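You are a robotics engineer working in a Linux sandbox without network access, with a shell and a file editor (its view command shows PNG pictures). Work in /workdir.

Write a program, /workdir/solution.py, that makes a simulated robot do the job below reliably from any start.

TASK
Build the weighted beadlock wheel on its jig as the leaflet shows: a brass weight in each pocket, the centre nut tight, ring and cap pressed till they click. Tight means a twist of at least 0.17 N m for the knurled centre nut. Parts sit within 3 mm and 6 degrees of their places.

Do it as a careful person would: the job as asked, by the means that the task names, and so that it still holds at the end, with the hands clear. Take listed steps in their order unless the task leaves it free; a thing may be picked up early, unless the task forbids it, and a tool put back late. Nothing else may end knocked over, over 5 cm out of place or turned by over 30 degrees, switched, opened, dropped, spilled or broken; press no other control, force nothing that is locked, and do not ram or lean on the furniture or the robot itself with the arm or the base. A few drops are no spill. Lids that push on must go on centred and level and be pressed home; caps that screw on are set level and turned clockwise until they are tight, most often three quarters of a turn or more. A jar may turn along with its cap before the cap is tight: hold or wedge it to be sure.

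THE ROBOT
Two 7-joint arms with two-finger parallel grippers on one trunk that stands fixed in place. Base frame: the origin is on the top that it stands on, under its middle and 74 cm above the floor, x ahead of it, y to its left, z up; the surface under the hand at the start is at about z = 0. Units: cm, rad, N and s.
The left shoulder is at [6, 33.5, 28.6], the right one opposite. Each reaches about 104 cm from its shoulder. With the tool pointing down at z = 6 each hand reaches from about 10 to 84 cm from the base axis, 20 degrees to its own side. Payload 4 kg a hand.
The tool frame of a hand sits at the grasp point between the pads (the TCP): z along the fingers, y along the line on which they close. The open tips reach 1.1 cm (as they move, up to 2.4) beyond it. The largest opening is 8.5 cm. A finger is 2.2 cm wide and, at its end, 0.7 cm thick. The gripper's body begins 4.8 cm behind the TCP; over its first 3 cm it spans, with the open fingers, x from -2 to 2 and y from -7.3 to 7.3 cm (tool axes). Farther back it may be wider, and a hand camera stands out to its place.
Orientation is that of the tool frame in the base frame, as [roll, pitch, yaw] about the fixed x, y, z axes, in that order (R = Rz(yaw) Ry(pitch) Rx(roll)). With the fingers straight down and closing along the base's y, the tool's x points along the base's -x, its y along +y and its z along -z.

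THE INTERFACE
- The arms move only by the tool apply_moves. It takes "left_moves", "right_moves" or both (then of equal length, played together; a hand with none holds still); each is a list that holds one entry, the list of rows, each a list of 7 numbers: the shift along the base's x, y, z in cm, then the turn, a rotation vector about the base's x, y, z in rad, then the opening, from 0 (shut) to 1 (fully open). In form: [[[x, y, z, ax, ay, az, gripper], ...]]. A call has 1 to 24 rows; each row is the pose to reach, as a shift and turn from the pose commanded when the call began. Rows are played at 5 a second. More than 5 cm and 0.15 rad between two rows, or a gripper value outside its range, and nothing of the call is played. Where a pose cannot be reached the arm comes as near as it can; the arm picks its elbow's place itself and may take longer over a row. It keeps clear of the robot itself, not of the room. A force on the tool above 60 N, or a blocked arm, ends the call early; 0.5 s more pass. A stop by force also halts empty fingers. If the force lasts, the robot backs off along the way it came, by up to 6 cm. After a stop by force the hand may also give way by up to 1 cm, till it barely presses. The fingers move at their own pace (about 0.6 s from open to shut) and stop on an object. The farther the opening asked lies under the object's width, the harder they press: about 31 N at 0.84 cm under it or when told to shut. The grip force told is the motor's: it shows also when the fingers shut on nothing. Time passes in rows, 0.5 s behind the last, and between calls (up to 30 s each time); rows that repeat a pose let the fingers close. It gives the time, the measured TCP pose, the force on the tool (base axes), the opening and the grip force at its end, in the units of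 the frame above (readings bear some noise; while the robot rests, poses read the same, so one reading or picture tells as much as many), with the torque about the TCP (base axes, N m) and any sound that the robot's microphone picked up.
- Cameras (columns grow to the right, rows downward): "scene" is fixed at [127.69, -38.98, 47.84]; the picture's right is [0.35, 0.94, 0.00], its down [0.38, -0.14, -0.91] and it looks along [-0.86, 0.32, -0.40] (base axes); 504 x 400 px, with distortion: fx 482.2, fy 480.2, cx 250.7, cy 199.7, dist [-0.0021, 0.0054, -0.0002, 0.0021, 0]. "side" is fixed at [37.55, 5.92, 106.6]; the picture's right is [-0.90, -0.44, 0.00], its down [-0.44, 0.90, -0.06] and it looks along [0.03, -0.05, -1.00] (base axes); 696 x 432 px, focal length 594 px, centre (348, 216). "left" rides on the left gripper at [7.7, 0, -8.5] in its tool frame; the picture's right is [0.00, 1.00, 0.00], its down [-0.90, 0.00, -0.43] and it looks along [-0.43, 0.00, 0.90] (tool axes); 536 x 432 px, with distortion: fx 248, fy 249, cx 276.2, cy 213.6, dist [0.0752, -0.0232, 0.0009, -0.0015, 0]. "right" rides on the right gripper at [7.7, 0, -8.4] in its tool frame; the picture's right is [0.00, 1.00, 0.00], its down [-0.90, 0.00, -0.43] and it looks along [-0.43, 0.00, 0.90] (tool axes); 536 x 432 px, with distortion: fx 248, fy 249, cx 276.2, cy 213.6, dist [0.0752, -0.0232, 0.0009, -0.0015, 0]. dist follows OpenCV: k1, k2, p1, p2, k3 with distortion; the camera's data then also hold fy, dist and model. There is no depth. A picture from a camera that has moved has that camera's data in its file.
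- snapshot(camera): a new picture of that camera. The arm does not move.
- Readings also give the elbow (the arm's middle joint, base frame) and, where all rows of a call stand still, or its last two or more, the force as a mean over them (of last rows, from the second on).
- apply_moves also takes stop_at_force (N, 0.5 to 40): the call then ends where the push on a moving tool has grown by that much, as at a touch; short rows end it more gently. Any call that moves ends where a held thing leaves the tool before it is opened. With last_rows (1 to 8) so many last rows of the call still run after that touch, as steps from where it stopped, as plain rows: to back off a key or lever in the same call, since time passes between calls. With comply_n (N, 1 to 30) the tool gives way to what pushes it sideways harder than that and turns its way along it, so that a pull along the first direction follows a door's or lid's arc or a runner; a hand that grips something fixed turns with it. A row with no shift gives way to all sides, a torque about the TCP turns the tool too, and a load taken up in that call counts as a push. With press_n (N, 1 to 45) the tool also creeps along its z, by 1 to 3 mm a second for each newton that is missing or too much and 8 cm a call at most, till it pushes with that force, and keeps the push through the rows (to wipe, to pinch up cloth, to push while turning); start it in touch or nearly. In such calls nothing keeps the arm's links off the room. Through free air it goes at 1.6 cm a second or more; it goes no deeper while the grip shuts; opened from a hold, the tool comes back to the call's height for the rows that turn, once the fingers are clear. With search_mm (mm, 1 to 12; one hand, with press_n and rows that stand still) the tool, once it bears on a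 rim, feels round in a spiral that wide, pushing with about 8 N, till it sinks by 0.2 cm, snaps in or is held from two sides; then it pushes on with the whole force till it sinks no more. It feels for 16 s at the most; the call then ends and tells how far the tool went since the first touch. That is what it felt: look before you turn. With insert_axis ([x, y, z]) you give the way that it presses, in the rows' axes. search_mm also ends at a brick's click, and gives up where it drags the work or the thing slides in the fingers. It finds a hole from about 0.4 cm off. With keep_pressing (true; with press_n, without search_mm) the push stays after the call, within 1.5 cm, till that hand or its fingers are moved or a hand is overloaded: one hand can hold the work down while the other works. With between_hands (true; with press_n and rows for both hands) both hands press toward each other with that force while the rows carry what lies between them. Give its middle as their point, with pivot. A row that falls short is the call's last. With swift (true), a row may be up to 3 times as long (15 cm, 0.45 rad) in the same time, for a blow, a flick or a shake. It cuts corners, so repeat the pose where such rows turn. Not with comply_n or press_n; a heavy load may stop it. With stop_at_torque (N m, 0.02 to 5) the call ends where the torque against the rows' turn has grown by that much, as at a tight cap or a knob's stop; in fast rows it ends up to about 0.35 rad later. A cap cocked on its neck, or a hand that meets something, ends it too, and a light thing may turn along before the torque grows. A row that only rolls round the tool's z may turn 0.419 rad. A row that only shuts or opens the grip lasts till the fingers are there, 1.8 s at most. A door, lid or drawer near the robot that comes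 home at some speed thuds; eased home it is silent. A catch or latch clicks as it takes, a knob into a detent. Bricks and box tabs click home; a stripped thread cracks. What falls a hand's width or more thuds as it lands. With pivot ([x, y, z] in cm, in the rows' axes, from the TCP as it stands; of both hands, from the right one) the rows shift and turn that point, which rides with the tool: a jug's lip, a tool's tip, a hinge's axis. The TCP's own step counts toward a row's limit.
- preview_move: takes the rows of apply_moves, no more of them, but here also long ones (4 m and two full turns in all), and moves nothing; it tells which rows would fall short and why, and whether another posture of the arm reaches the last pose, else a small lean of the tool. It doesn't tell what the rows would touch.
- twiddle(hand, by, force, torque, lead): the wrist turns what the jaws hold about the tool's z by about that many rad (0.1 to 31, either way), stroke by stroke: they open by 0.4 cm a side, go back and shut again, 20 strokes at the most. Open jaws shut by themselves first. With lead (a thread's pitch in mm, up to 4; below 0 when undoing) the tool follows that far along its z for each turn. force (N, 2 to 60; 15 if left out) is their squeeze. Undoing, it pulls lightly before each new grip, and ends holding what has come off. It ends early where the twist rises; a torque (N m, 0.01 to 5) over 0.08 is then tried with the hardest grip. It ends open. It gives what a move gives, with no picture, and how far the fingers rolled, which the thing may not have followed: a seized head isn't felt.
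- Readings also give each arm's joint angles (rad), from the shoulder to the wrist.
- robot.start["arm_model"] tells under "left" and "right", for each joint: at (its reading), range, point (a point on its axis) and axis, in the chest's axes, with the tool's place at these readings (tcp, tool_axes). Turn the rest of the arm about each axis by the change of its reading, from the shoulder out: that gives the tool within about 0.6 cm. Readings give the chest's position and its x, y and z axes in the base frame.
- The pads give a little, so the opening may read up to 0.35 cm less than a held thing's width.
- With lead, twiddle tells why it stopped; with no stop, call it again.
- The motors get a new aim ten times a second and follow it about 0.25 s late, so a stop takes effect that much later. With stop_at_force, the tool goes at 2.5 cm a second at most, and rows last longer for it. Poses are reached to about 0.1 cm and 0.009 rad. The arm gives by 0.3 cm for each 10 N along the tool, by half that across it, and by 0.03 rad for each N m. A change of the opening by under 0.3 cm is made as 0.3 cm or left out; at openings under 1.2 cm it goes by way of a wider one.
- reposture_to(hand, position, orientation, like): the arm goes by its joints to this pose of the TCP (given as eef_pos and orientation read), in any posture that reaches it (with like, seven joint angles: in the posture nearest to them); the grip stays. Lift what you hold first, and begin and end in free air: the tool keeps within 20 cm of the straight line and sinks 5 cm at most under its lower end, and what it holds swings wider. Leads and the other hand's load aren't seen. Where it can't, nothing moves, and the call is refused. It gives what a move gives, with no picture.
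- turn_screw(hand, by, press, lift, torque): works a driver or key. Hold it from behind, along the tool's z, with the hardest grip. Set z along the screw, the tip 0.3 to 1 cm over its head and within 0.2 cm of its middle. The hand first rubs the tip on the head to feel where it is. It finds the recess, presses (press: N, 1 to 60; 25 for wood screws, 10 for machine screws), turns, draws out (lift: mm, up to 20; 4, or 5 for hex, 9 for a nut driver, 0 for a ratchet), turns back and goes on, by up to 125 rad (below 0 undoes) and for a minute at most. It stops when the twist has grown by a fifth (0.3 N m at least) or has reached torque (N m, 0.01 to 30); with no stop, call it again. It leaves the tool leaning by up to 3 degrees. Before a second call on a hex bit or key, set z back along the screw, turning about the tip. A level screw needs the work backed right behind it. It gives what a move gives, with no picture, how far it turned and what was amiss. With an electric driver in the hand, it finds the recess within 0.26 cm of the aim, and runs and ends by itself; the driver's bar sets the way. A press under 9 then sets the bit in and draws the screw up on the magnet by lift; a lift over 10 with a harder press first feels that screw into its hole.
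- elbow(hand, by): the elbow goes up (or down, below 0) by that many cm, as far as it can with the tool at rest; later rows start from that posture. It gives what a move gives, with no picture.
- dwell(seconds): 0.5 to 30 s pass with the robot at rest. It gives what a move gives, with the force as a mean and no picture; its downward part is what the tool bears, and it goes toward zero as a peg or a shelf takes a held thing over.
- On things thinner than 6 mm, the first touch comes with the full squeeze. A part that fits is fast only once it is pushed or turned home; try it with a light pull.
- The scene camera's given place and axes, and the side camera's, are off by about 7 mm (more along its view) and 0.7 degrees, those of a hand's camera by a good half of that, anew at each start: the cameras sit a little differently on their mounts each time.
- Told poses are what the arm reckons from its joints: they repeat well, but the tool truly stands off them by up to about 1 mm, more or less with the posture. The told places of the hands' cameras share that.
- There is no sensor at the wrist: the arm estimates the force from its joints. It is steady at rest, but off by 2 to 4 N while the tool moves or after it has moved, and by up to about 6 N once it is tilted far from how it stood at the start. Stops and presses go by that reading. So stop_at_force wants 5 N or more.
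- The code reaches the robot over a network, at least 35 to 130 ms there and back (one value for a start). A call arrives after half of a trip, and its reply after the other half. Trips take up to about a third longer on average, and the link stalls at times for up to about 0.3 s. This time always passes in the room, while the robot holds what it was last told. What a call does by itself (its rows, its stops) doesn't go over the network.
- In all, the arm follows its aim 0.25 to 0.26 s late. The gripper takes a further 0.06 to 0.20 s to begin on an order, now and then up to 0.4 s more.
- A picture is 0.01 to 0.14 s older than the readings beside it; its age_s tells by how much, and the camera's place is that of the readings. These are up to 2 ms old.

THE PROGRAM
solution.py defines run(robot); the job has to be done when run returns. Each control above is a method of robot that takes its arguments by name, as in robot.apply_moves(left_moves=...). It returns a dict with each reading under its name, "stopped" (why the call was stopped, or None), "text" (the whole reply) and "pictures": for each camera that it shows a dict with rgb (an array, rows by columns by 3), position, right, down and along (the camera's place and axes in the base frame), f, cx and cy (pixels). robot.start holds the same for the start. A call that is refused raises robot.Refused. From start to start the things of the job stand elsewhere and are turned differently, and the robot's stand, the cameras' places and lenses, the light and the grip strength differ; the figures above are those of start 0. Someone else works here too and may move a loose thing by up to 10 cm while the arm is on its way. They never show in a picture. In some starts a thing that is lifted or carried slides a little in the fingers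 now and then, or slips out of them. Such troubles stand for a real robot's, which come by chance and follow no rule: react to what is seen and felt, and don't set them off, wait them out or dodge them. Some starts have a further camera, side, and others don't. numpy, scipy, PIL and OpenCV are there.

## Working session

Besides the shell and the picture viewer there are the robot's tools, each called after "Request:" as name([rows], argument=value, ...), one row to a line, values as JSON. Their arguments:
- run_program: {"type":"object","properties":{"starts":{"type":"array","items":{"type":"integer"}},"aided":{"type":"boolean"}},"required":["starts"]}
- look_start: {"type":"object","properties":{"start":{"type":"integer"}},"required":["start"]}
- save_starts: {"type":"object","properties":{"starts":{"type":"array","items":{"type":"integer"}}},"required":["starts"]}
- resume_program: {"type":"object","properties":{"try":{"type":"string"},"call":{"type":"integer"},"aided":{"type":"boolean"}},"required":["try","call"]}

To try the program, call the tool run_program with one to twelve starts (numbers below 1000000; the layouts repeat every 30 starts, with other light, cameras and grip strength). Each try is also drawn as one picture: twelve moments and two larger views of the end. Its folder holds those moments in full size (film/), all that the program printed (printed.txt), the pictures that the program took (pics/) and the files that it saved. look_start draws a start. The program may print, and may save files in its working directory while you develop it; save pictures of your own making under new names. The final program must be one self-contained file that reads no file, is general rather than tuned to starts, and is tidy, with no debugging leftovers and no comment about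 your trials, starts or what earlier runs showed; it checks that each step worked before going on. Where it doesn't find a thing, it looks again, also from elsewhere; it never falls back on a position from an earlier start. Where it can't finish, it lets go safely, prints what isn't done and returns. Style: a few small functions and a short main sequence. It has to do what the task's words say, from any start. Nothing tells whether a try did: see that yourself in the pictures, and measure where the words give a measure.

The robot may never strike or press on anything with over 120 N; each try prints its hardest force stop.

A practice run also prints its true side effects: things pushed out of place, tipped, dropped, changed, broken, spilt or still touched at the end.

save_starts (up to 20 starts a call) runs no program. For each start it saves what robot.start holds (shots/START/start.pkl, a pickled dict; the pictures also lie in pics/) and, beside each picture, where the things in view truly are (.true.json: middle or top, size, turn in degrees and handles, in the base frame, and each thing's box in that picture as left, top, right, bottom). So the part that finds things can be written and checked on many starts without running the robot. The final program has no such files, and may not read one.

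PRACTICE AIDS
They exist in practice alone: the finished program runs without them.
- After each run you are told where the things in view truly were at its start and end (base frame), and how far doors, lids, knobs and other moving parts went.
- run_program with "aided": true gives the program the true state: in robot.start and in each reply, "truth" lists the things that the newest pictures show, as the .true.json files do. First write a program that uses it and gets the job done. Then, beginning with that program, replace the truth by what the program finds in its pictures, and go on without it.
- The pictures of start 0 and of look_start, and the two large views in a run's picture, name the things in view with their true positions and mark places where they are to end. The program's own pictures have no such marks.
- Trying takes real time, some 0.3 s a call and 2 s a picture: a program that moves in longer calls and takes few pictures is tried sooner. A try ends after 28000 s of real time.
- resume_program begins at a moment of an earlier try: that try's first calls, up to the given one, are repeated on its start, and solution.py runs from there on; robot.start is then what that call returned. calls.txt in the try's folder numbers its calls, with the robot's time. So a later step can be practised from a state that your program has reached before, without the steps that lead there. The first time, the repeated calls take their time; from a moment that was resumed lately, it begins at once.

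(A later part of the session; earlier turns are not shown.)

Request:
run_program(starts=[240,241,242,244,245,246,247,249,250,252,253,254], aided=true)

```text
start 240: the program ran to its end; ended at 440 s after 219 calls; force stops 0; side effects: none; picture: runs/038_start240/film.png
truly, at the start (base frame, cm): hex hub middle [52.6, 4.6, 3.9], turned -30.0 degrees; brass disc middle [65.4, -4.1, 0.4], turned -108.0 degrees; inner rim middle [32.1, -28.4, 0.9], turned 116.0 degrees; trail tyre middle [22.0, 17.3, 1.9], turned 94.0 degrees; retaining plate middle [50.5, -19.6, 0.6], turned 31.0 degrees; spoked outer rim middle [56.8, -4.8, 0.6], turned 74.0 degrees; brass weight middle [33.1, -18.5, 1.1], turned 110.0 degrees; brass weight middle [22.1, 0.6, 1.1], turned 46.0 degrees; brass weight middle [40.6, 5.1, 1.1], turned 126.0 degrees; brass weight middle [37.1, -12.2, 1.1], turned 152.0 degrees; brass weight middle [9.4, -0.5, 1.1], turned -153.0 degrees; brass weight middle [48.1, -3.6, 1.9], turned -44.0 degrees; beadlock ring middle [68.4, 7.5, 2.5], turned -6.0 degrees; knurled centre nut middle [64.4, -10.4, 0.8], turned -125.0 degrees; hub cap middle [84.7, 5.8, 0.6], turned -149.0 degrees; leaflet middle [55.8, 25.5, 13.3], turned -6.0 degrees
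truly, at the end (base frame, cm): hex hub middle [49.9, -2.0, 0.8], turned 6.0 degrees; brass disc middle [65.4, -4.1, 0.4], turned -108.0 degrees; inner rim middle [32.1, -28.4, 0.9], turned 116.0 degrees; trail tyre middle [22.0, 17.3, 1.9], turned 94.0 degrees; retaining plate middle [50.5, -19.6, 0.6], turned 31.0 degrees; spoked outer rim middle [56.8, -4.8, 0.6], turned 73.0 degrees; brass weight middle [33.1, -18.5, 1.1], turned 110.0 degrees; brass weight middle [22.1, 0.6, 1.1], turned 46.0 degrees; brass weight middle [40.6, 5.1, 1.1], turned 126.0 degrees; brass weight middle [37.1, -12.2, 1.1], turned 152.0 degrees; brass weight middle [9.4, -0.5, 1.1], turned -153.0 degrees; brass weight middle [46.0, -14.0, 1.1], turned -38.0 degrees; beadlock ring middle [68.4, 7.5, 2.5], turned -6.0 degrees; knurled centre nut middle [64.4, -10.4, 0.8], turned -125.0 degrees; hub cap middle [84.7, 5.8, 0.6], turned -149.0 degrees; leaflet middle [55.8, 25.5, 13.3], turned -6.0 degrees

start 241: the program ran to its end; ended at 1618 s after 834 calls; force stops 0; side effects: none; picture: runs/038_start241/film.png
truly, at the start (base frame, cm): hex hub middle [27.5, -23.0, 3.9], turned 37.0 degrees; brass disc middle [21.8, -9.6, 0.4], turned 115.0 degrees; inner rim middle [38.3, -21.7, 0.9], turned 73.0 degrees; trail tyre middle [46.9, 19.4, 1.9], turned 101.0 degrees; retaining plate middle [31.2, 21.7, 0.6], turned 92.0 degrees; spoked outer rim middle [26.7, -54.8, 0.6], turned 178.0 degrees; brass weight middle [26.1, 17.3, 1.1], turned 63.0 degrees; brass weight middle [11.2, 2.7, 1.1], turned -51.0 degrees; brass weight middle [35.6, -6.9, 1.1], turned -157.0 degrees; brass weight middle [41.1, -4.0, 1.1], turned -11.0 degrees; brass weight middle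 [43.9, -7.5, 1.1], turned -147.0 degrees; brass weight middle [43.8, -29.3, 1.1], turned 31.0 degrees; beadlock ring middle [35.1, -40.5, 2.5], turned -78.0 degrees; knurled centre nut middle [22.5, -24.1, 0.8], turned -131.0 degrees; hub cap middle [19.4, -42.4, 0.6], turned -81.0 degrees; ring rest middle [34.2, -36.4, 1.1], turned -78.0 degrees
truly, at the end (base frame, cm): hex hub middle [30.5, -15.0, 6.1], turned 90.0 degrees; brass disc middle [30.5, -15.0, 3.7], turned 28.0 degrees; inner rim middle [30.5, -14.9, 4.9], turned 123.0 degrees; trail tyre middle [46.9, 19.4, 1.9], turned 101.0 degrees; retaining plate middle [31.2, 21.7, 0.6], turned 92.0 degrees; spoked outer rim middle [26.7, -54.8, 0.6], turned 178.0 degrees; brass weight middle [29.7, -13.6, 5.5], turned 45.0 degrees; brass weight middle [29.9, -16.3, 5.5], turned -167.0 degrees; brass weight middle [29.0, -15.0, 5.5], turned -68.0 degrees; brass weight middle [31.3, -13.6, 5.5], turned 7.0 degrees; brass weight middle [32.1, -14.9, 5.5], turned 173.0 degrees; brass weight middle [32.2, -13.7, 1.4], turned 47.0 degrees; beadlock ring middle [35.1, -40.5, 2.5], turned -78.0 degrees; knurled centre nut middle [22.5, -24.1, 0.8], turned -131.0 degrees; hub cap middle [19.4, -42.4, 0.6], turned -81.0 degrees; ring rest middle [34.2, -36.4, 1.1], turned -78.0 degrees

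start 242: the program ran to its end; ended at 1549 s after 808 calls; force stops 0; side effects: none; picture: runs/038_start242/film.png
truly, at the start (base frame, cm): hex hub middle [43.3, 19.2, 3.9], turned -107.0 degrees; brass disc middle [15.3, -3.5, 0.4], turned -25.0 degrees; inner rim middle [14.2, 23.9, 0.9], turned 101.0 degrees; trail tyre middle [43.9, 34.3, 1.9], turned -71.0 degrees; retaining plate middle [35.8, 8.3, 0.6], turned 79.0 degrees; spoked outer rim middle [15.6, -20.7, 0.6], turned 0.0 degrees; brass weight middle [41.3, 7.7, 1.1], turned -10.0 degrees; brass weight middle [16.2, 4.5, 1.1], turned -65.0 degrees; brass weight middle [16.8, 10.0, 1.1], turned -96.0 degrees; brass weight middle [27.6, -9.7, 1.1], turned 81.0 degrees; brass weight middle [35.4, 15.8, 1.1], turned 33.0 degrees; brass weight middle [28.0, 40.6, 1.1], turned 48.0 degrees; beadlock ring middle [37.1, -15.4, 2.5], turned -86.0 degrees; knurled centre nut middle [30.0, 1.1, 0.8], turned 12.0 degrees; hub cap middle [25.6, -32.1, 0.6], turned -66.0 degrees; leaflet middle [57.4, 2.2, 13.3], turned -94.0 degrees
truly, at the end (base frame, cm): hex hub middle [25.5, 5.0, 6.1], turned -90.0 degrees; brass disc middle [25.4, 5.0, 3.7], turned -13.0 degrees; inner rim middle [25.4, 5.0, 4.9], turned 136.0 degrees; trail tyre middle [43.9, 34.3, 1.9], turned -71.0 degrees; retaining plate middle [25.4, 5.0, 7.2], turned 84.0 degrees; spoked outer rim middle [15.6, -20.8, 0.6], turned 0.0 degrees; brass weight middle [25.8, 6.5, 5.5], turned 19.0 degrees; brass weight middle [26.6, 3.9, 5.5], turned 80.0 degrees; brass weight middle [26.9, 5.5, 5.5], turned 50.0 degrees; brass weight middle [24.3, 6.1, 5.5], turned 10.0 degrees; brass weight middle [23.9, 4.6, 5.5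], turned -129.0 degrees; beadlock ring middle [37.1, -15.4, 2.5], turned -86.0 degrees; knurled centre nut middle [30.0, 1.1, 0.8], turned 12.0 degrees; hub cap middle [25.6, -32.1, 0.6], turned -66.0 degrees

start 244: the program ran to its end; ended at 1263 s after 675 calls; force stops 0; side effects: none; picture: runs/038_start244/film.png
truly, at the start (base frame, cm): hex hub middle [31.4, -3.2, 4.7], turned 86.0 degrees; brass disc middle [28.4, -25.6, 0.4], turned 73.0 degrees; inner rim middle [20.6, -8.4, 0.9], turned -152.0 degrees; trail tyre middle [39.0, 37.2, 1.9], turned 101.0 degrees; retaining plate middle [15.9, 18.7, 0.6], turned 97.0 degrees; spoked outer rim middle [20.3, 1.7, 0.6], turned 163.0 degrees; brass weight middle [40.3, -8.3, 1.1], turned -99.0 degrees; brass weight middle [34.7, 8.0, 1.1], turned 78.0 degrees; brass weight middle [17.7, 34.0, 1.1], turned 85.0 degrees; brass weight middle [7.0, 13.0, 1.1], turned -68.0 degrees; brass weight middle [46.2, 18.6, 1.1], turned -99.0 degrees; brass weight middle [45.7, 3.0, 1.1], turned -29.0 degrees; beadlock ring middle [40.3, -24.3, 2.5], turned -95.0 degrees; knurled centre nut middle [21.5, -25.5, 0.8], turned -16.0 degrees; hub cap middle [38.9, 3.0, 0.6], turned 54.0 degrees; ring rest middle [40.7, -20.1, 1.1], turned -95.0 degrees
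truly, at the end (base frame, cm): hex hub middle [30.5, 0.0, 6.1], turned 93.0 degrees; brass disc middle [30.5, 0.0, 3.7], turned 93.0 degrees; inner rim middle [30.5, 0.0, 4.9], turned -134.0 degrees; trail tyre middle [39.0, 37.2, 1.9], turned 101.0 degrees; retaining plate middle [27.0, 8.7, 0.7], turned -10.0 degrees; spoked outer rim middle [20.3, 1.7, 0.6], turned 163.0 degrees; brass weight middle [31.6, 1.1, 5.5], turned -89.0 degrees; brass weight middle [29.0, 0.4, 5.5], turned -173.0 degrees; brass weight middle [32.0, -0.4, 5.5], turned -4.0 degrees; brass weight middle [30.9, -1.5, 5.5], turned 129.0 degrees; brass weight middle [29.4, -1.1, 5.5], turned 80.0 degrees; brass weight middle [30.0, 1.5, 5.5], turned 26.0 degrees; beadlock ring middle [40.3, -24.3, 2.5], turned -95.0 degrees; knurled centre nut middle [21.5, -25.5, 0.8], turned -16.0 degrees; hub cap middle [38.9, 3.0, 0.6], turned 54.0 degrees

start 245: the program ran to its end; ended at 2914 s after 1426 calls; force stops 0; side effects: none; picture: runs/038_start245/film.png
truly, at the start (base frame, cm): hex hub middle [44.0, -2.9, 3.9], turned 5.0 degrees; brass disc middle [38.3, -8.6, 0.4], turned 85.0 degrees; inner rim middle [17.2, 14.6, 0.9], turned -58.0 degrees; trail tyre middle [41.4, 26.2, 1.9], turned -86.0 degrees; retaining plate middle [45.8, 4.0, 0.6], turned -123.0 degrees; spoked outer rim middle [18.7, -7.4, 0.6], turned 109.0 degrees; brass weight middle [33.9, 2.6, 1.1], turned 25.0 degrees; brass weight middle [16.3, 21.0, 1.1], turned 128.0 degrees; brass weight middle [46.6, 10.2, 1.1], turned 27.0 degrees; brass weight middle [30.0, -7.2, 1.9], turned -10.0 degrees; brass weight middle [29.0, -14.1, 1.1], turned -64.0 degrees; brass weight middle [49.7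, 15.6, 1.1], turned -11.0 degrees; beadlock ring middle [38.0, -30.4, 2.5], turned -86.0 degrees; knurled centre nut middle [44.7, -8.9, 0.8], turned 133.0 degrees; hub cap middle [19.1, -14.8, 0.6], turned -83.0 degrees; weight block middle [29.2, 11.0, 0.6], turned -90.0 degrees
truly, at the end (base frame, cm): hex hub middle [28.9, -0.6, 4.3], turned 48.0 degrees; brass disc middle [29.5, -1.8, 2.3], turned 143.0 degrees; inner rim middle [29.2, -1.2, 3.3], turned -70.0 degrees; trail tyre middle [28.9, -0.5, 4.5], turned -145.0 degrees; retaining plate middle [28.6, 0.0, 5.2], turned -104.0 degrees; spoked outer rim middle [28.3, 0.6, 6.2], turned 126.0 degrees; brass weight middle [28.6, 0.4, 2.9], turned 72.0 degrees; brass weight middle [29.5, -2.0, 4.7], turned -7.0 degrees; brass weight middle [27.6, -0.7, 3.3], turned 166.0 degrees; brass weight middle [30.1, 0.3, 3.4], turned -22.0 degrees; brass weight middle [30.5, -0.9, 4.3], turned -112.0 degrees; brass weight middle [28.0, -1.9, 4.2], turned 21.0 degrees; beadlock ring middle [28.2, 0.8, 6.6], turned -107.0 degrees; knurled centre nut middle [28.0, 1.3, 7.3], turned 154.0 degrees; hub cap middle [27.8, 1.7, 8.1], turned -37.0 degrees

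start 246: the program ran to its end; ended at 1456 s after 752 calls; force stops 0; side effects: none; picture: runs/038_start246/film.png
truly, at the start (base frame, cm): hex hub middle [32.9, -3.4, 3.9], turned -108.0 degrees; brass disc middle [22.1, -47.2, 0.4], turned 30.0 degrees; inner rim middle [14.2, -8.9, 0.9], turned 141.0 degrees; trail tyre middle [37.0, 24.6, 1.9], turned -135.0 degrees; retaining plate middle [36.2, -10.5, 0.6], turned -60.0 degrees; spoked outer rim middle [4.2, -13.8, 0.6], turned 31.0 degrees; brass weight middle [26.4, -7.4, 1.9], turned 170.0 degrees; brass weight middle [15.7, 0.3, 1.1], turned -22.0 degrees; brass weight middle [33.4, 9.1, 1.1], turned 3.0 degrees; brass weight middle [26.4, -13.2, 1.9], turned 111.0 degrees; brass weight middle [16.1, -15.8, 1.1], turned -134.0 degrees; brass weight middle [10.6, 6.0, 1.1], turned 115.0 degrees; beadlock ring middle [27.7, -31.1, 2.5], turned -105.0 degrees; knurled centre nut middle [36.3, -49.8, 0.8], turned -24.0 degrees; hub cap middle [37.5, -27.8, 0.6], turned -16.0 degrees; leaflet middle [56.4, -18.0, 13.3], turned -83.0 degrees
truly, at the end (base frame, cm): hex hub middle [25.5, -10.0, 6.1], turned -93.0 degrees; brass disc middle [25.5, -10.0, 3.6], turned 125.0 degrees; inner rim middle [25.5, -10.0, 4.9], turned 153.0 degrees; trail tyre middle [25.5, -10.0, 6.3], turned 168.0 degrees; retaining plate middle [25.5, -10.0, 7.1], turned -51.0 degrees; spoked outer rim middle [25.5, -10.0, 8.4], turned 63.0 degrees; brass weight middle [26.8, -9.2, 5.5], turned -68.0 degrees; brass weight middle [25.4, -8.5, 5.5], turned -53.0 degrees; brass weight middle [26.9, -10.7, 5.5], turned 6.0 degrees; brass weight middle [24.2, -10.9, 5.5], turned 44.0 degrees; brass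 weight middle [24.1, -9.4, 5.5], turned 94.0 degrees; brass weight middle [25.6, -11.5, 5.5], turned -35.0 degrees; beadlock ring middle [25.5, -10.0, 8.9], turned -104.0 degrees; knurled centre nut middle [25.5, -10.0, 9.7], turned 32.0 degrees; hub cap middle [25.5, -10.0, 10.7], turned 25.0 degrees

start 247: the program ran to its end; ended at 2102 s after 1063 calls; force stops 0; side effects: none; picture: runs/038_start247/film.png
truly, at the start (base frame, cm): hex hub middle [11.8, 3.2, 3.9], turned -8.0 degrees; brass disc middle [21.3, -42.0, 0.4], turned 51.0 degrees; inner rim middle [32.4, -1.7, 0.9], turned 135.0 degrees; trail tyre middle [31.1, 21.2, 1.9], turned -88.0 degrees; retaining plate middle [32.8, 11.2, 0.6], turned 11.0 degrees; spoked outer rim middle [8.5, -20.1, 0.6], turned 11.0 degrees; brass weight middle [24.5, 31.9, 1.1], turned 172.0 degrees; brass weight middle [20.6, 35.1, 1.1], turned -166.0 degrees; brass weight middle [7.1, 8.9, 1.1], turned -73.0 degrees; brass weight middle [35.0, -19.0, 1.1], turned 47.0 degrees; brass weight middle [11.7, -2.7, 1.1], turned -126.0 degrees; brass weight middle [7.2, 1.5, 1.1], turned 134.0 degrees; beadlock ring middle [29.4, -24.3, 2.5], turned -92.0 degrees; knurled centre nut middle [18.0, -30.9, 0.8], turned 124.0 degrees; hub cap middle [34.9, -36.7, 0.6], turned 154.0 degrees; leaflet middle [51.1, -0.8, 13.3], turned -94.0 degrees
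truly, at the end (base frame, cm): hex hub middle [20.5, -5.0, 6.1], turned -35.0 degrees; brass disc middle [20.5, -5.0, 3.6], turned 45.0 degrees; inner rim middle [20.5, -5.0, 4.9], turned 109.0 degrees; trail tyre middle [20.6, -5.0, 6.3], turned -141.0 degrees; retaining plate middle [20.5, -5.0, 7.1], turned -21.0 degrees; spoked outer rim middle [20.5, -5.0, 8.4], turned -25.0 degrees; brass weight middle [20.1, -3.6, 5.5], turned 135.0 degrees; brass weight middle [22.1, -5.3, 5.5], turned 67.0 degrees; brass weight middle [21.6, -3.8, 5.5], turned -100.0 degrees; beadlock ring middle [20.5, -5.0, 8.9], turned -81.0 degrees; knurled centre nut middle [20.5, -5.0, 9.7], turned 31.0 degrees; hub cap middle [20.5, -5.0, 10.7], turned -135.0 degrees

start 249: the program ran to its end; ended at 2249 s after 1103 calls; force stops 0; side effects: none; picture: runs/038_start249/film.png
truly, at the start (base frame, cm): hex hub middle [18.1, -30.0, 3.9], turned -135.0 degrees; brass disc middle [17.7, -4.3, 0.4], turned 90.0 degrees; inner rim middle [43.9, 1.6, 0.9], turned 58.0 degrees; trail tyre middle [28.6, 30.9, 1.9], turned 17.0 degrees; retaining plate middle [25.0, 5.3, 0.6], turned 60.0 degrees; spoked outer rim middle [30.0, -32.4, 0.6], turned -99.0 degrees; brass weight middle [43.4, 24.9, 1.1], turned 147.0 degrees; brass weight middle [43.6, -8.1, 1.1], turned -130.0 degrees; brass weight middle [26.2, -11.2, 1.1], turned -10.0 degrees; brass weight middle [17.6, -2.4, 1.8], turned 41.0 degrees; brass weight middle [19.4, 10.7, 1.1], turned -134.0 degrees; brass weight middle [31.2, -26.5, 1.1], turned 23.0 degrees; beadlock ring middle [33.4, -17.6, 2.5], turned -103.0 degrees; knurled centre nut middle [49.4, -24.3, 0.8], turned -65.0 degrees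; hub cap middle [27.3, -5.4, 0.6], turned 88.0 degrees; ring rest middle [34.3, -13.5, 1.1], turned -103.0 degrees
truly, at the end (base frame, cm): hex hub middle [30.5, 0.0, 6.1], turned 85.0 degrees; brass disc middle [30.5, 0.0, 3.6], turned 113.0 degrees; inner rim middle [30.5, 0.0, 4.9], turned 36.0 degrees; trail tyre middle [30.5, 0.1, 6.3], turned 15.0 degrees; retaining plate middle [30.5, 0.0, 7.1], turned -4.0 degrees; spoked outer rim middle [30.5, 0.0, 8.4], turned -89.0 degrees; brass weight middle [31.9, -0.6, 5.5], turned 146.0 degrees; brass weight middle [29.2, 0.7, 5.5], turned -14.0 degrees; brass weight middle [29.3, -0.9, 5.5], turned -41.0 degrees; brass weight middle [30.7, -1.5, 5.5], turned 58.0 degrees; brass weight middle [31.8, 0.9, 5.5], turned -178.0 degrees; brass weight middle [30.4, 1.6, 5.5], turned 106.0 degrees; beadlock ring middle [30.5, 0.0, 8.9], turned -139.0 degrees; knurled centre nut middle [30.5, 0.0, 9.7], turned -45.0 degrees; hub cap middle [30.5, 0.0, 10.7], turned 119.0 degrees

start 250: the program ran to its end; ended at 1606 s after 837 calls; force stops 0; side effects: none; picture: runs/038_start250/film.png
truly, at the start (base frame, cm): hex hub middle [39.4, 12.0, 3.9], turned -141.0 degrees; brass disc middle [45.3, -27.6, 0.4], turned -147.0 degrees; inner rim middle [40.8, 2.1, 0.9], turned -16.0 degrees; trail tyre middle [14.1, 14.9, 1.9], turned 66.0 degrees; retaining plate middle [16.1, -9.0, 0.6], turned -153.0 degrees; spoked outer rim middle [61.7, -0.7, 0.6], turned 76.0 degrees; brass weight middle [18.0, -2.3, 1.1], turned -150.0 degrees; brass weight middle [47.6, -13.9, 1.1], turned -22.0 degrees; brass weight middle [38.9, -19.4, 1.1], turned -122.0 degrees; brass weight middle [48.7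, -7.1, 1.9], turned -5.0 degrees; brass weight middle [24.1, 4.6, 1.1], turned -154.0 degrees; brass weight middle [26.4, -14.4, 1.1], turned 67.0 degrees; beadlock ring middle [66.4, 9.6, 2.5], turned 7.0 degrees; knurled centre nut middle [62.1, -7.2, 0.8], turned 157.0 degrees; hub cap middle [68.6, -23.8, 0.6], turned 45.0 degrees; leaflet middle [52.8, 27.3, 13.3], turned 1.0 degrees
truly, at the end (base frame, cm): hex hub middle [45.0, -4.5, 6.1], turned -60.0 degrees; brass disc middle [45.0, -4.5, 3.7], turned -124.0 degrees; inner rim middle [45.0, -4.5, 4.9], turned -79.0 degrees; trail tyre middle [45.0, -4.5, 6.3], turned 22.0 degrees; retaining plate middle [45.0, -4.5, 7.2], turned -120.0 degrees; spoked outer rim middle [45.0, -4.5, 8.4], turned 83.0 degrees; brass weight middle [44.7, -3.0, 5.5], turned -113.0 degrees; brass weight middle [46.2, -3.5, 5.5], turned -15.0 degrees; brass weight middle [45.2, -6.0, 5.5], turned -21.0 degrees; brass weight middle [43.6, -4.0, 5.5], turned 159.0 degrees; brass weight middle [43.8, -5.5, 5.5], turned -170.0 degrees; brass weight middle [46.4, -5.0, 5.5], turned 14.0 degrees; beadlock ring middle [48.9, -3.3, 8.7], turned -49.0 degrees; knurled centre nut middle [62.1, -7.2, 0.8], turned 157.0 degrees; hub cap middle [68.6, -23.8, 0.6], turned 45.0 degrees; leaflet middle [52.8, 27.3, 13.3], turned 1.0 degrees

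start 252: the program ran to its end; ended at 1964 s after 980 calls; force stops 0; side effects: none; picture: runs/038_start252/film.png
truly, at the start (base frame, cm): hex hub middle [29.5, -9.7, 3.9], turned 98.0 degrees; brass disc middle [23.1, -8.1, 0.4], turned 177.0 degrees; inner rim middle [21.4, 1.7, 0.9], turned -16.0 degrees; trail tyre middle [37.5, 28.6, 1.9], turned -88.0 degrees; retaining plate middle [41.2, 18.9, 0.6], turned -90.0 degrees; spoked outer rim middle [21.2, -32.3, 0.6], turned -13.0 degrees; brass weight middle [23.4, 8.8, 1.1], turned 168.0 degrees; brass weight middle [15.1, 10.4, 1.1], turned -140.0 degrees; brass weight middle [20.9, 19.2, 1.1], turned 82.0 degrees; brass weight middle [40.9, 9.7, 1.1], turned -7.0 degrees; brass weight middle [32.4, 39.2, 1.1], turned -176.0 degrees; brass weight middle [31.8, 2.0, 1.9], turned -171.0 degrees; beadlock ring middle [42.9, -16.8, 2.5], turned -94.0 degrees; knurled centre nut middle [28.6, -16.7, 0.8], turned 128.0 degrees; hub cap middle [43.9, -36.1, 0.6], turned -115.0 degrees; weight block middle [29.2, 16.0, 0.6], turned -90.0 degrees
truly, at the end (base frame, cm): hex hub middle [30.5, 0.0, 6.1], turned 149.0 degrees; brass disc middle [30.5, 0.0, 3.6], turned -168.0 degrees; inner rim middle [30.5, 0.0, 4.9], turned -17.0 degrees; trail tyre middle [30.5, 0.0, 6.3], turned -135.0 degrees; retaining plate middle [30.5, 0.0, 7.1], turned -116.0 degrees; spoked outer rim middle [30.5, 0.0, 8.4], turned 25.0 degrees; brass weight middle [29.0, 0.4, 5.5], turned -97.0 degrees; brass weight middle [31.6, 1.0, 5.5], turned 54.0 degrees; brass weight middle [30.8, -1.6, 5.5], turned -66.0 degrees; brass weight middle [32.0, -0.5, 5.5], turned 152.0 degrees; brass weight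 middle [30.2, 1.4, 5.5], turned 24.0 degrees; beadlock ring middle [30.5, 0.0, 8.9], turned -92.0 degrees; knurled centre nut middle [30.5, 0.0, 9.7], turned 116.0 degrees; hub cap middle [30.5, 0.0, 10.7], turned 87.0 degrees

start 253: the program ran to its end; ended at 2329 s after 1156 calls; force stops 0; side effects: none; picture: runs/038_start253/film.png
truly, at the start (base frame, cm): hex hub middle [37.5, -17.7, 3.9], turned 145.0 degrees; brass disc middle [30.2, -20.4, 0.4], turned -5.0 degrees; inner rim middle [14.4, 17.6, 0.9], turned -100.0 degrees; trail tyre middle [55.2, 19.6, 1.9], turned -113.0 degrees; retaining plate middle [35.0, 22.7, 0.6], turned -1.0 degrees; spoked outer rim middle [13.7, -10.7, 0.6], turned 1.0 degrees; brass weight middle [38.5, -4.2, 1.1], turned -11.0 degrees; brass weight middle [22.5, -6.1, 1.1], turned -121.0 degrees; brass weight middle [23.6, -12.7, 1.1], turned 74.0 degrees; brass weight middle [41.6, -16.2, 1.1], turned -164.0 degrees; brass weight middle [42.7, 4.9, 1.1], turned -131.0 degrees; brass weight middle [52.5, 3.2, 1.1], turned 28.0 degrees; beadlock ring middle [43.4, -35.0, 2.5], turned -64.0 degrees; knurled centre nut middle [19.8, -32.8, 0.8], turned 74.0 degrees; hub cap middle [21.6, -48.0, 0.6], turned 100.0 degrees; leaflet middle [61.7, -21.2, 13.3], turned -82.0 degrees
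truly, at the end (base frame, cm): hex hub middle [30.5, -10.0, 6.1], turned -155.0 degrees; brass disc middle [30.5, -10.0, 3.6], turned -1.0 degrees; inner rim middle [30.5, -10.0, 4.9], turned -151.0 degrees; trail tyre middle [30.5, -10.0, 6.3], turned -171.0 degrees; retaining plate middle [30.5, -10.0, 7.1], turned -56.0 degrees; spoked outer rim middle [30.5, -10.0, 8.4], turned 7.0 degrees; brass weight middle [30.5, -8.5, 5.5], turned -92.0 degrees; brass weight middle [29.2, -9.2, 5.5], turned 92.0 degrees; brass weight middle [31.8, -10.8, 5.5], turned -42.0 degrees; brass weight middle [30.4, -11.5, 5.5], turned 78.0 degrees; brass weight middle [29.2, -10.8, 5.5], turned 17.0 degrees; brass weight middle [31.9, -9.3, 5.5], turned 40.0 degrees; beadlock ring middle [30.5, -10.0, 8.9], turned 27.0 degrees; knurled centre nut middle [30.5, -10.0, 9.7], turned -146.0 degrees; hub cap middle [30.5, -10.0, 10.7], turned -88.0 degrees; ring rest middle [41.5, -31.2, 1.1], turned -64.0 degrees

start 254: the program ran to its end; ended at 404 s after 188 calls; force stops 0; side effects: none; picture: runs/038_start254/film.png
truly, at the start (base frame, cm): hex hub middle [41.7, -15.9, 3.9], turned -160.0 degrees; brass disc middle [47.9, -41.9, 0.4], turned -132.0 degrees; inner rim middle [39.2, -8.5, 0.9], turned 170.0 degrees; trail tyre middle [48.5, 22.2, 1.9], turned -76.0 degrees; retaining plate middle [11.5, -3.5, 0.6], turned 108.0 degrees; spoked outer rim middle [24.9, -15.7, 0.6], turned -49.0 degrees; brass weight middle [30.1, -24.6, 1.1], turned 141.0 degrees; brass weight middle [26.8, -2.6, 1.1], turned -148.0 degrees; brass weight middle [16.8, 14.4, 1.1], turned 91.0 degrees; brass weight middle [35.0, -2.9, 1.1], turned -157.0 degrees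; brass weight middle [19.5, -22.6, 1.1], turned 2.0 degrees; brass weight middle [25.1, 19.5, 1.1], turned 19.0 degrees; beadlock ring middle [37.5, -32.0, 2.5], turned -95.0 degrees; knurled centre nut middle [21.9, -42.7, 0.8], turned 40.0 degrees; hub cap middle [37.6, -47.4, 0.6], turned -144.0 degrees; ring rest middle [37.9, -27.8, 1.1], turned -95.0 degrees
truly, at the end (base frame, cm): hex hub middle [35.7, -10.4, 0.8], turned -3.0 degrees; brass disc middle [47.9, -41.9, 0.4], turned -132.0 degrees; inner rim middle [39.3, -8.3, 0.9], turned 169.0 degrees; trail tyre middle [48.5, 22.2, 1.9], turned -76.0 degrees; retaining plate middle [11.5, -3.5, 0.6], turned 108.0 degrees; spoked outer rim middle [24.9, -15.7, 0.6], turned -49.0 degrees; brass weight middle [30.1, -24.6, 1.1], turned 141.0 degrees; brass weight middle [26.8, -2.6, 1.1], turned -148.0 degrees; brass weight middle [16.8, 14.4, 1.1], turned 91.0 degrees; brass weight middle [35.0, -2.9, 1.1], turned -157.0 degrees; brass weight middle [19.5, -22.6, 1.1], turned 2.0 degrees; brass weight middle [25.1, 19.5, 1.1], turned 19.0 degrees; beadlock ring middle [37.5, -32.0, 2.5], turned -95.0 degrees; knurled centre nut middle [21.9, -42.7, 0.8], turned 40.0 degrees; hub cap middle [37.6, -47.4, 0.6], turned -144.0 degrees
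```

```bash
cd /workdir; cat > sm.sh <<'E'
#!/bin/bash
for d in runs/$1_start*; do echo "== ${d#runs/} $(grep -c INJECT $d/log.txt) inj"; grep -E "Trying|Stopped|built|Error" $d/log.txt | grep -v "was let go" | sed 's/Trying again, as //' | cut -c1-140; done
E
chmod +x sm.sh; ./sm.sh 038
```

```text
== 038_start240 1 inj
[200s c112 v41] the hub has slid in the fingers.
[345s c181 v64] the hub has moved.
[366s c188 v67] the hub has moved.
[388s c197 v70] the fingers met something beside the hub.
[410s c207 v73] the fingers met something beside the hub.
[432s c216 v76] Stopped, as the fingers met something beside the hub. Not done: hub, disc, inner rim, weight, plate, tyre, outer rim, ring, 
== 038_start241 6 inj
[655s c339 v117] the weight cannot be gripped where it is.
[1611s c833 v288] Stopped, as the weight was not found. Not done: weight, plate, tyre, outer rim, ring, nut, cap.
== 038_start242 3 inj
[548s c294 v88] the weight cannot be gripped where it is.
[627s c337 v98] the weight cannot be gripped where it is.
[654s c344 v100] the weight cannot be gripped where it is.
[670s c349 v102] the weight cannot be gripped where it is.
[1070s c572 v167] the weight slipped out of the fingers.
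[1439s c759 v223] the fingers met something beside the plate.
[1465s c770 v226] the fingers met something beside the plate.
[1483s c779 v229] the fingers met something beside the plate.
[1508s c790 v232] the fingers met something beside the plate.
[1530s c801 v235] the fingers met something beside the plate.
[1536s c805 v237] Stopped, as the plate cannot be gripped where it is. Not done: plate, tyre, outer rim, ring, nut, cap.
== 038_start244 2 inj
[816s c462 v133] the fingers missed the plate.
[923s c514 v152] the fingers missed the plate.
[1034s c565 v171] the fingers missed the plate.
[1137s c616 v190] the fingers missed the plate.
[1236s c663 v209] the fingers met something beside the plate.
[1254s c672 v212] Stopped, as the fingers met something beside the plate. Not done: plate, tyre, outer rim, ring, nut, cap.
== 038_start245 8 inj
[1028s c577 v187] something was in the way of the weight.
[1297s c738 v229] the tyre has slid in the fingers.
[1330s c758 v233] the tyre slipped out of the fingers.
[1907s c991 v294] the cap slipped out of the fingers.
[2022s c1042 v314] the cap slipped out of the fingers.
[2263s c1146 v355] the cap has moved.
[2281s c1152 v358] the cap has moved.
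[2592s c1286 v415] the cap has moved.
[2901s c1421 v472] Stopped, as the cap has moved. Not done: cap.
== 038_start246 2 inj
[1451s c751 v175] The wheel is built.
== 038_start247 6 inj
[2095s c1061 v284] The wheel is built.
== 038_start249 4 inj
[522s c253 v87] the fingers missed the hub.
[830s c406 v132] the weight slipped out of the fingers.
[935s c458 v151] the fingers missed the disc.
[2242s c1101 v314] The wheel is built.
== 038_start250 3 inj
[1598s c835 v248] Stopped, as the ring was not found. Not done: ring, nut, cap.
== 038_start252 5 inj
[1163s c666 v197] the ring cannot be gripped where it is.
[1182s c673 v200] the ring has moved.
[1212s c683 v203] the ring has moved.
[1958s c978 v274] The wheel is built.
== 038_start253 5 inj
[1095s c587 v168] the weight slipped out of the fingers.
[1313s c701 v203] the weight has moved.
[1325s c707 v206] the weight has moved.
[1336s c713 v209] the weight has moved.
[2324s c1155 v307] The wheel is built.
== 038_start254 1 inj
[287s c140 v55] the hub has moved.
[310s c149 v58] the fingers met something beside the hub.
[334s c158 v61] the fingers met something beside the hub.
[356s c167 v64] the fingers met something beside the hub.
[376s c176 v67] the fingers met something beside the hub.
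[395s c185 v70] Stopped, as the fingers met something beside the hub. Not done: hub, disc, inner rim, weight, plate, tyre, outer rim, ring, 
```

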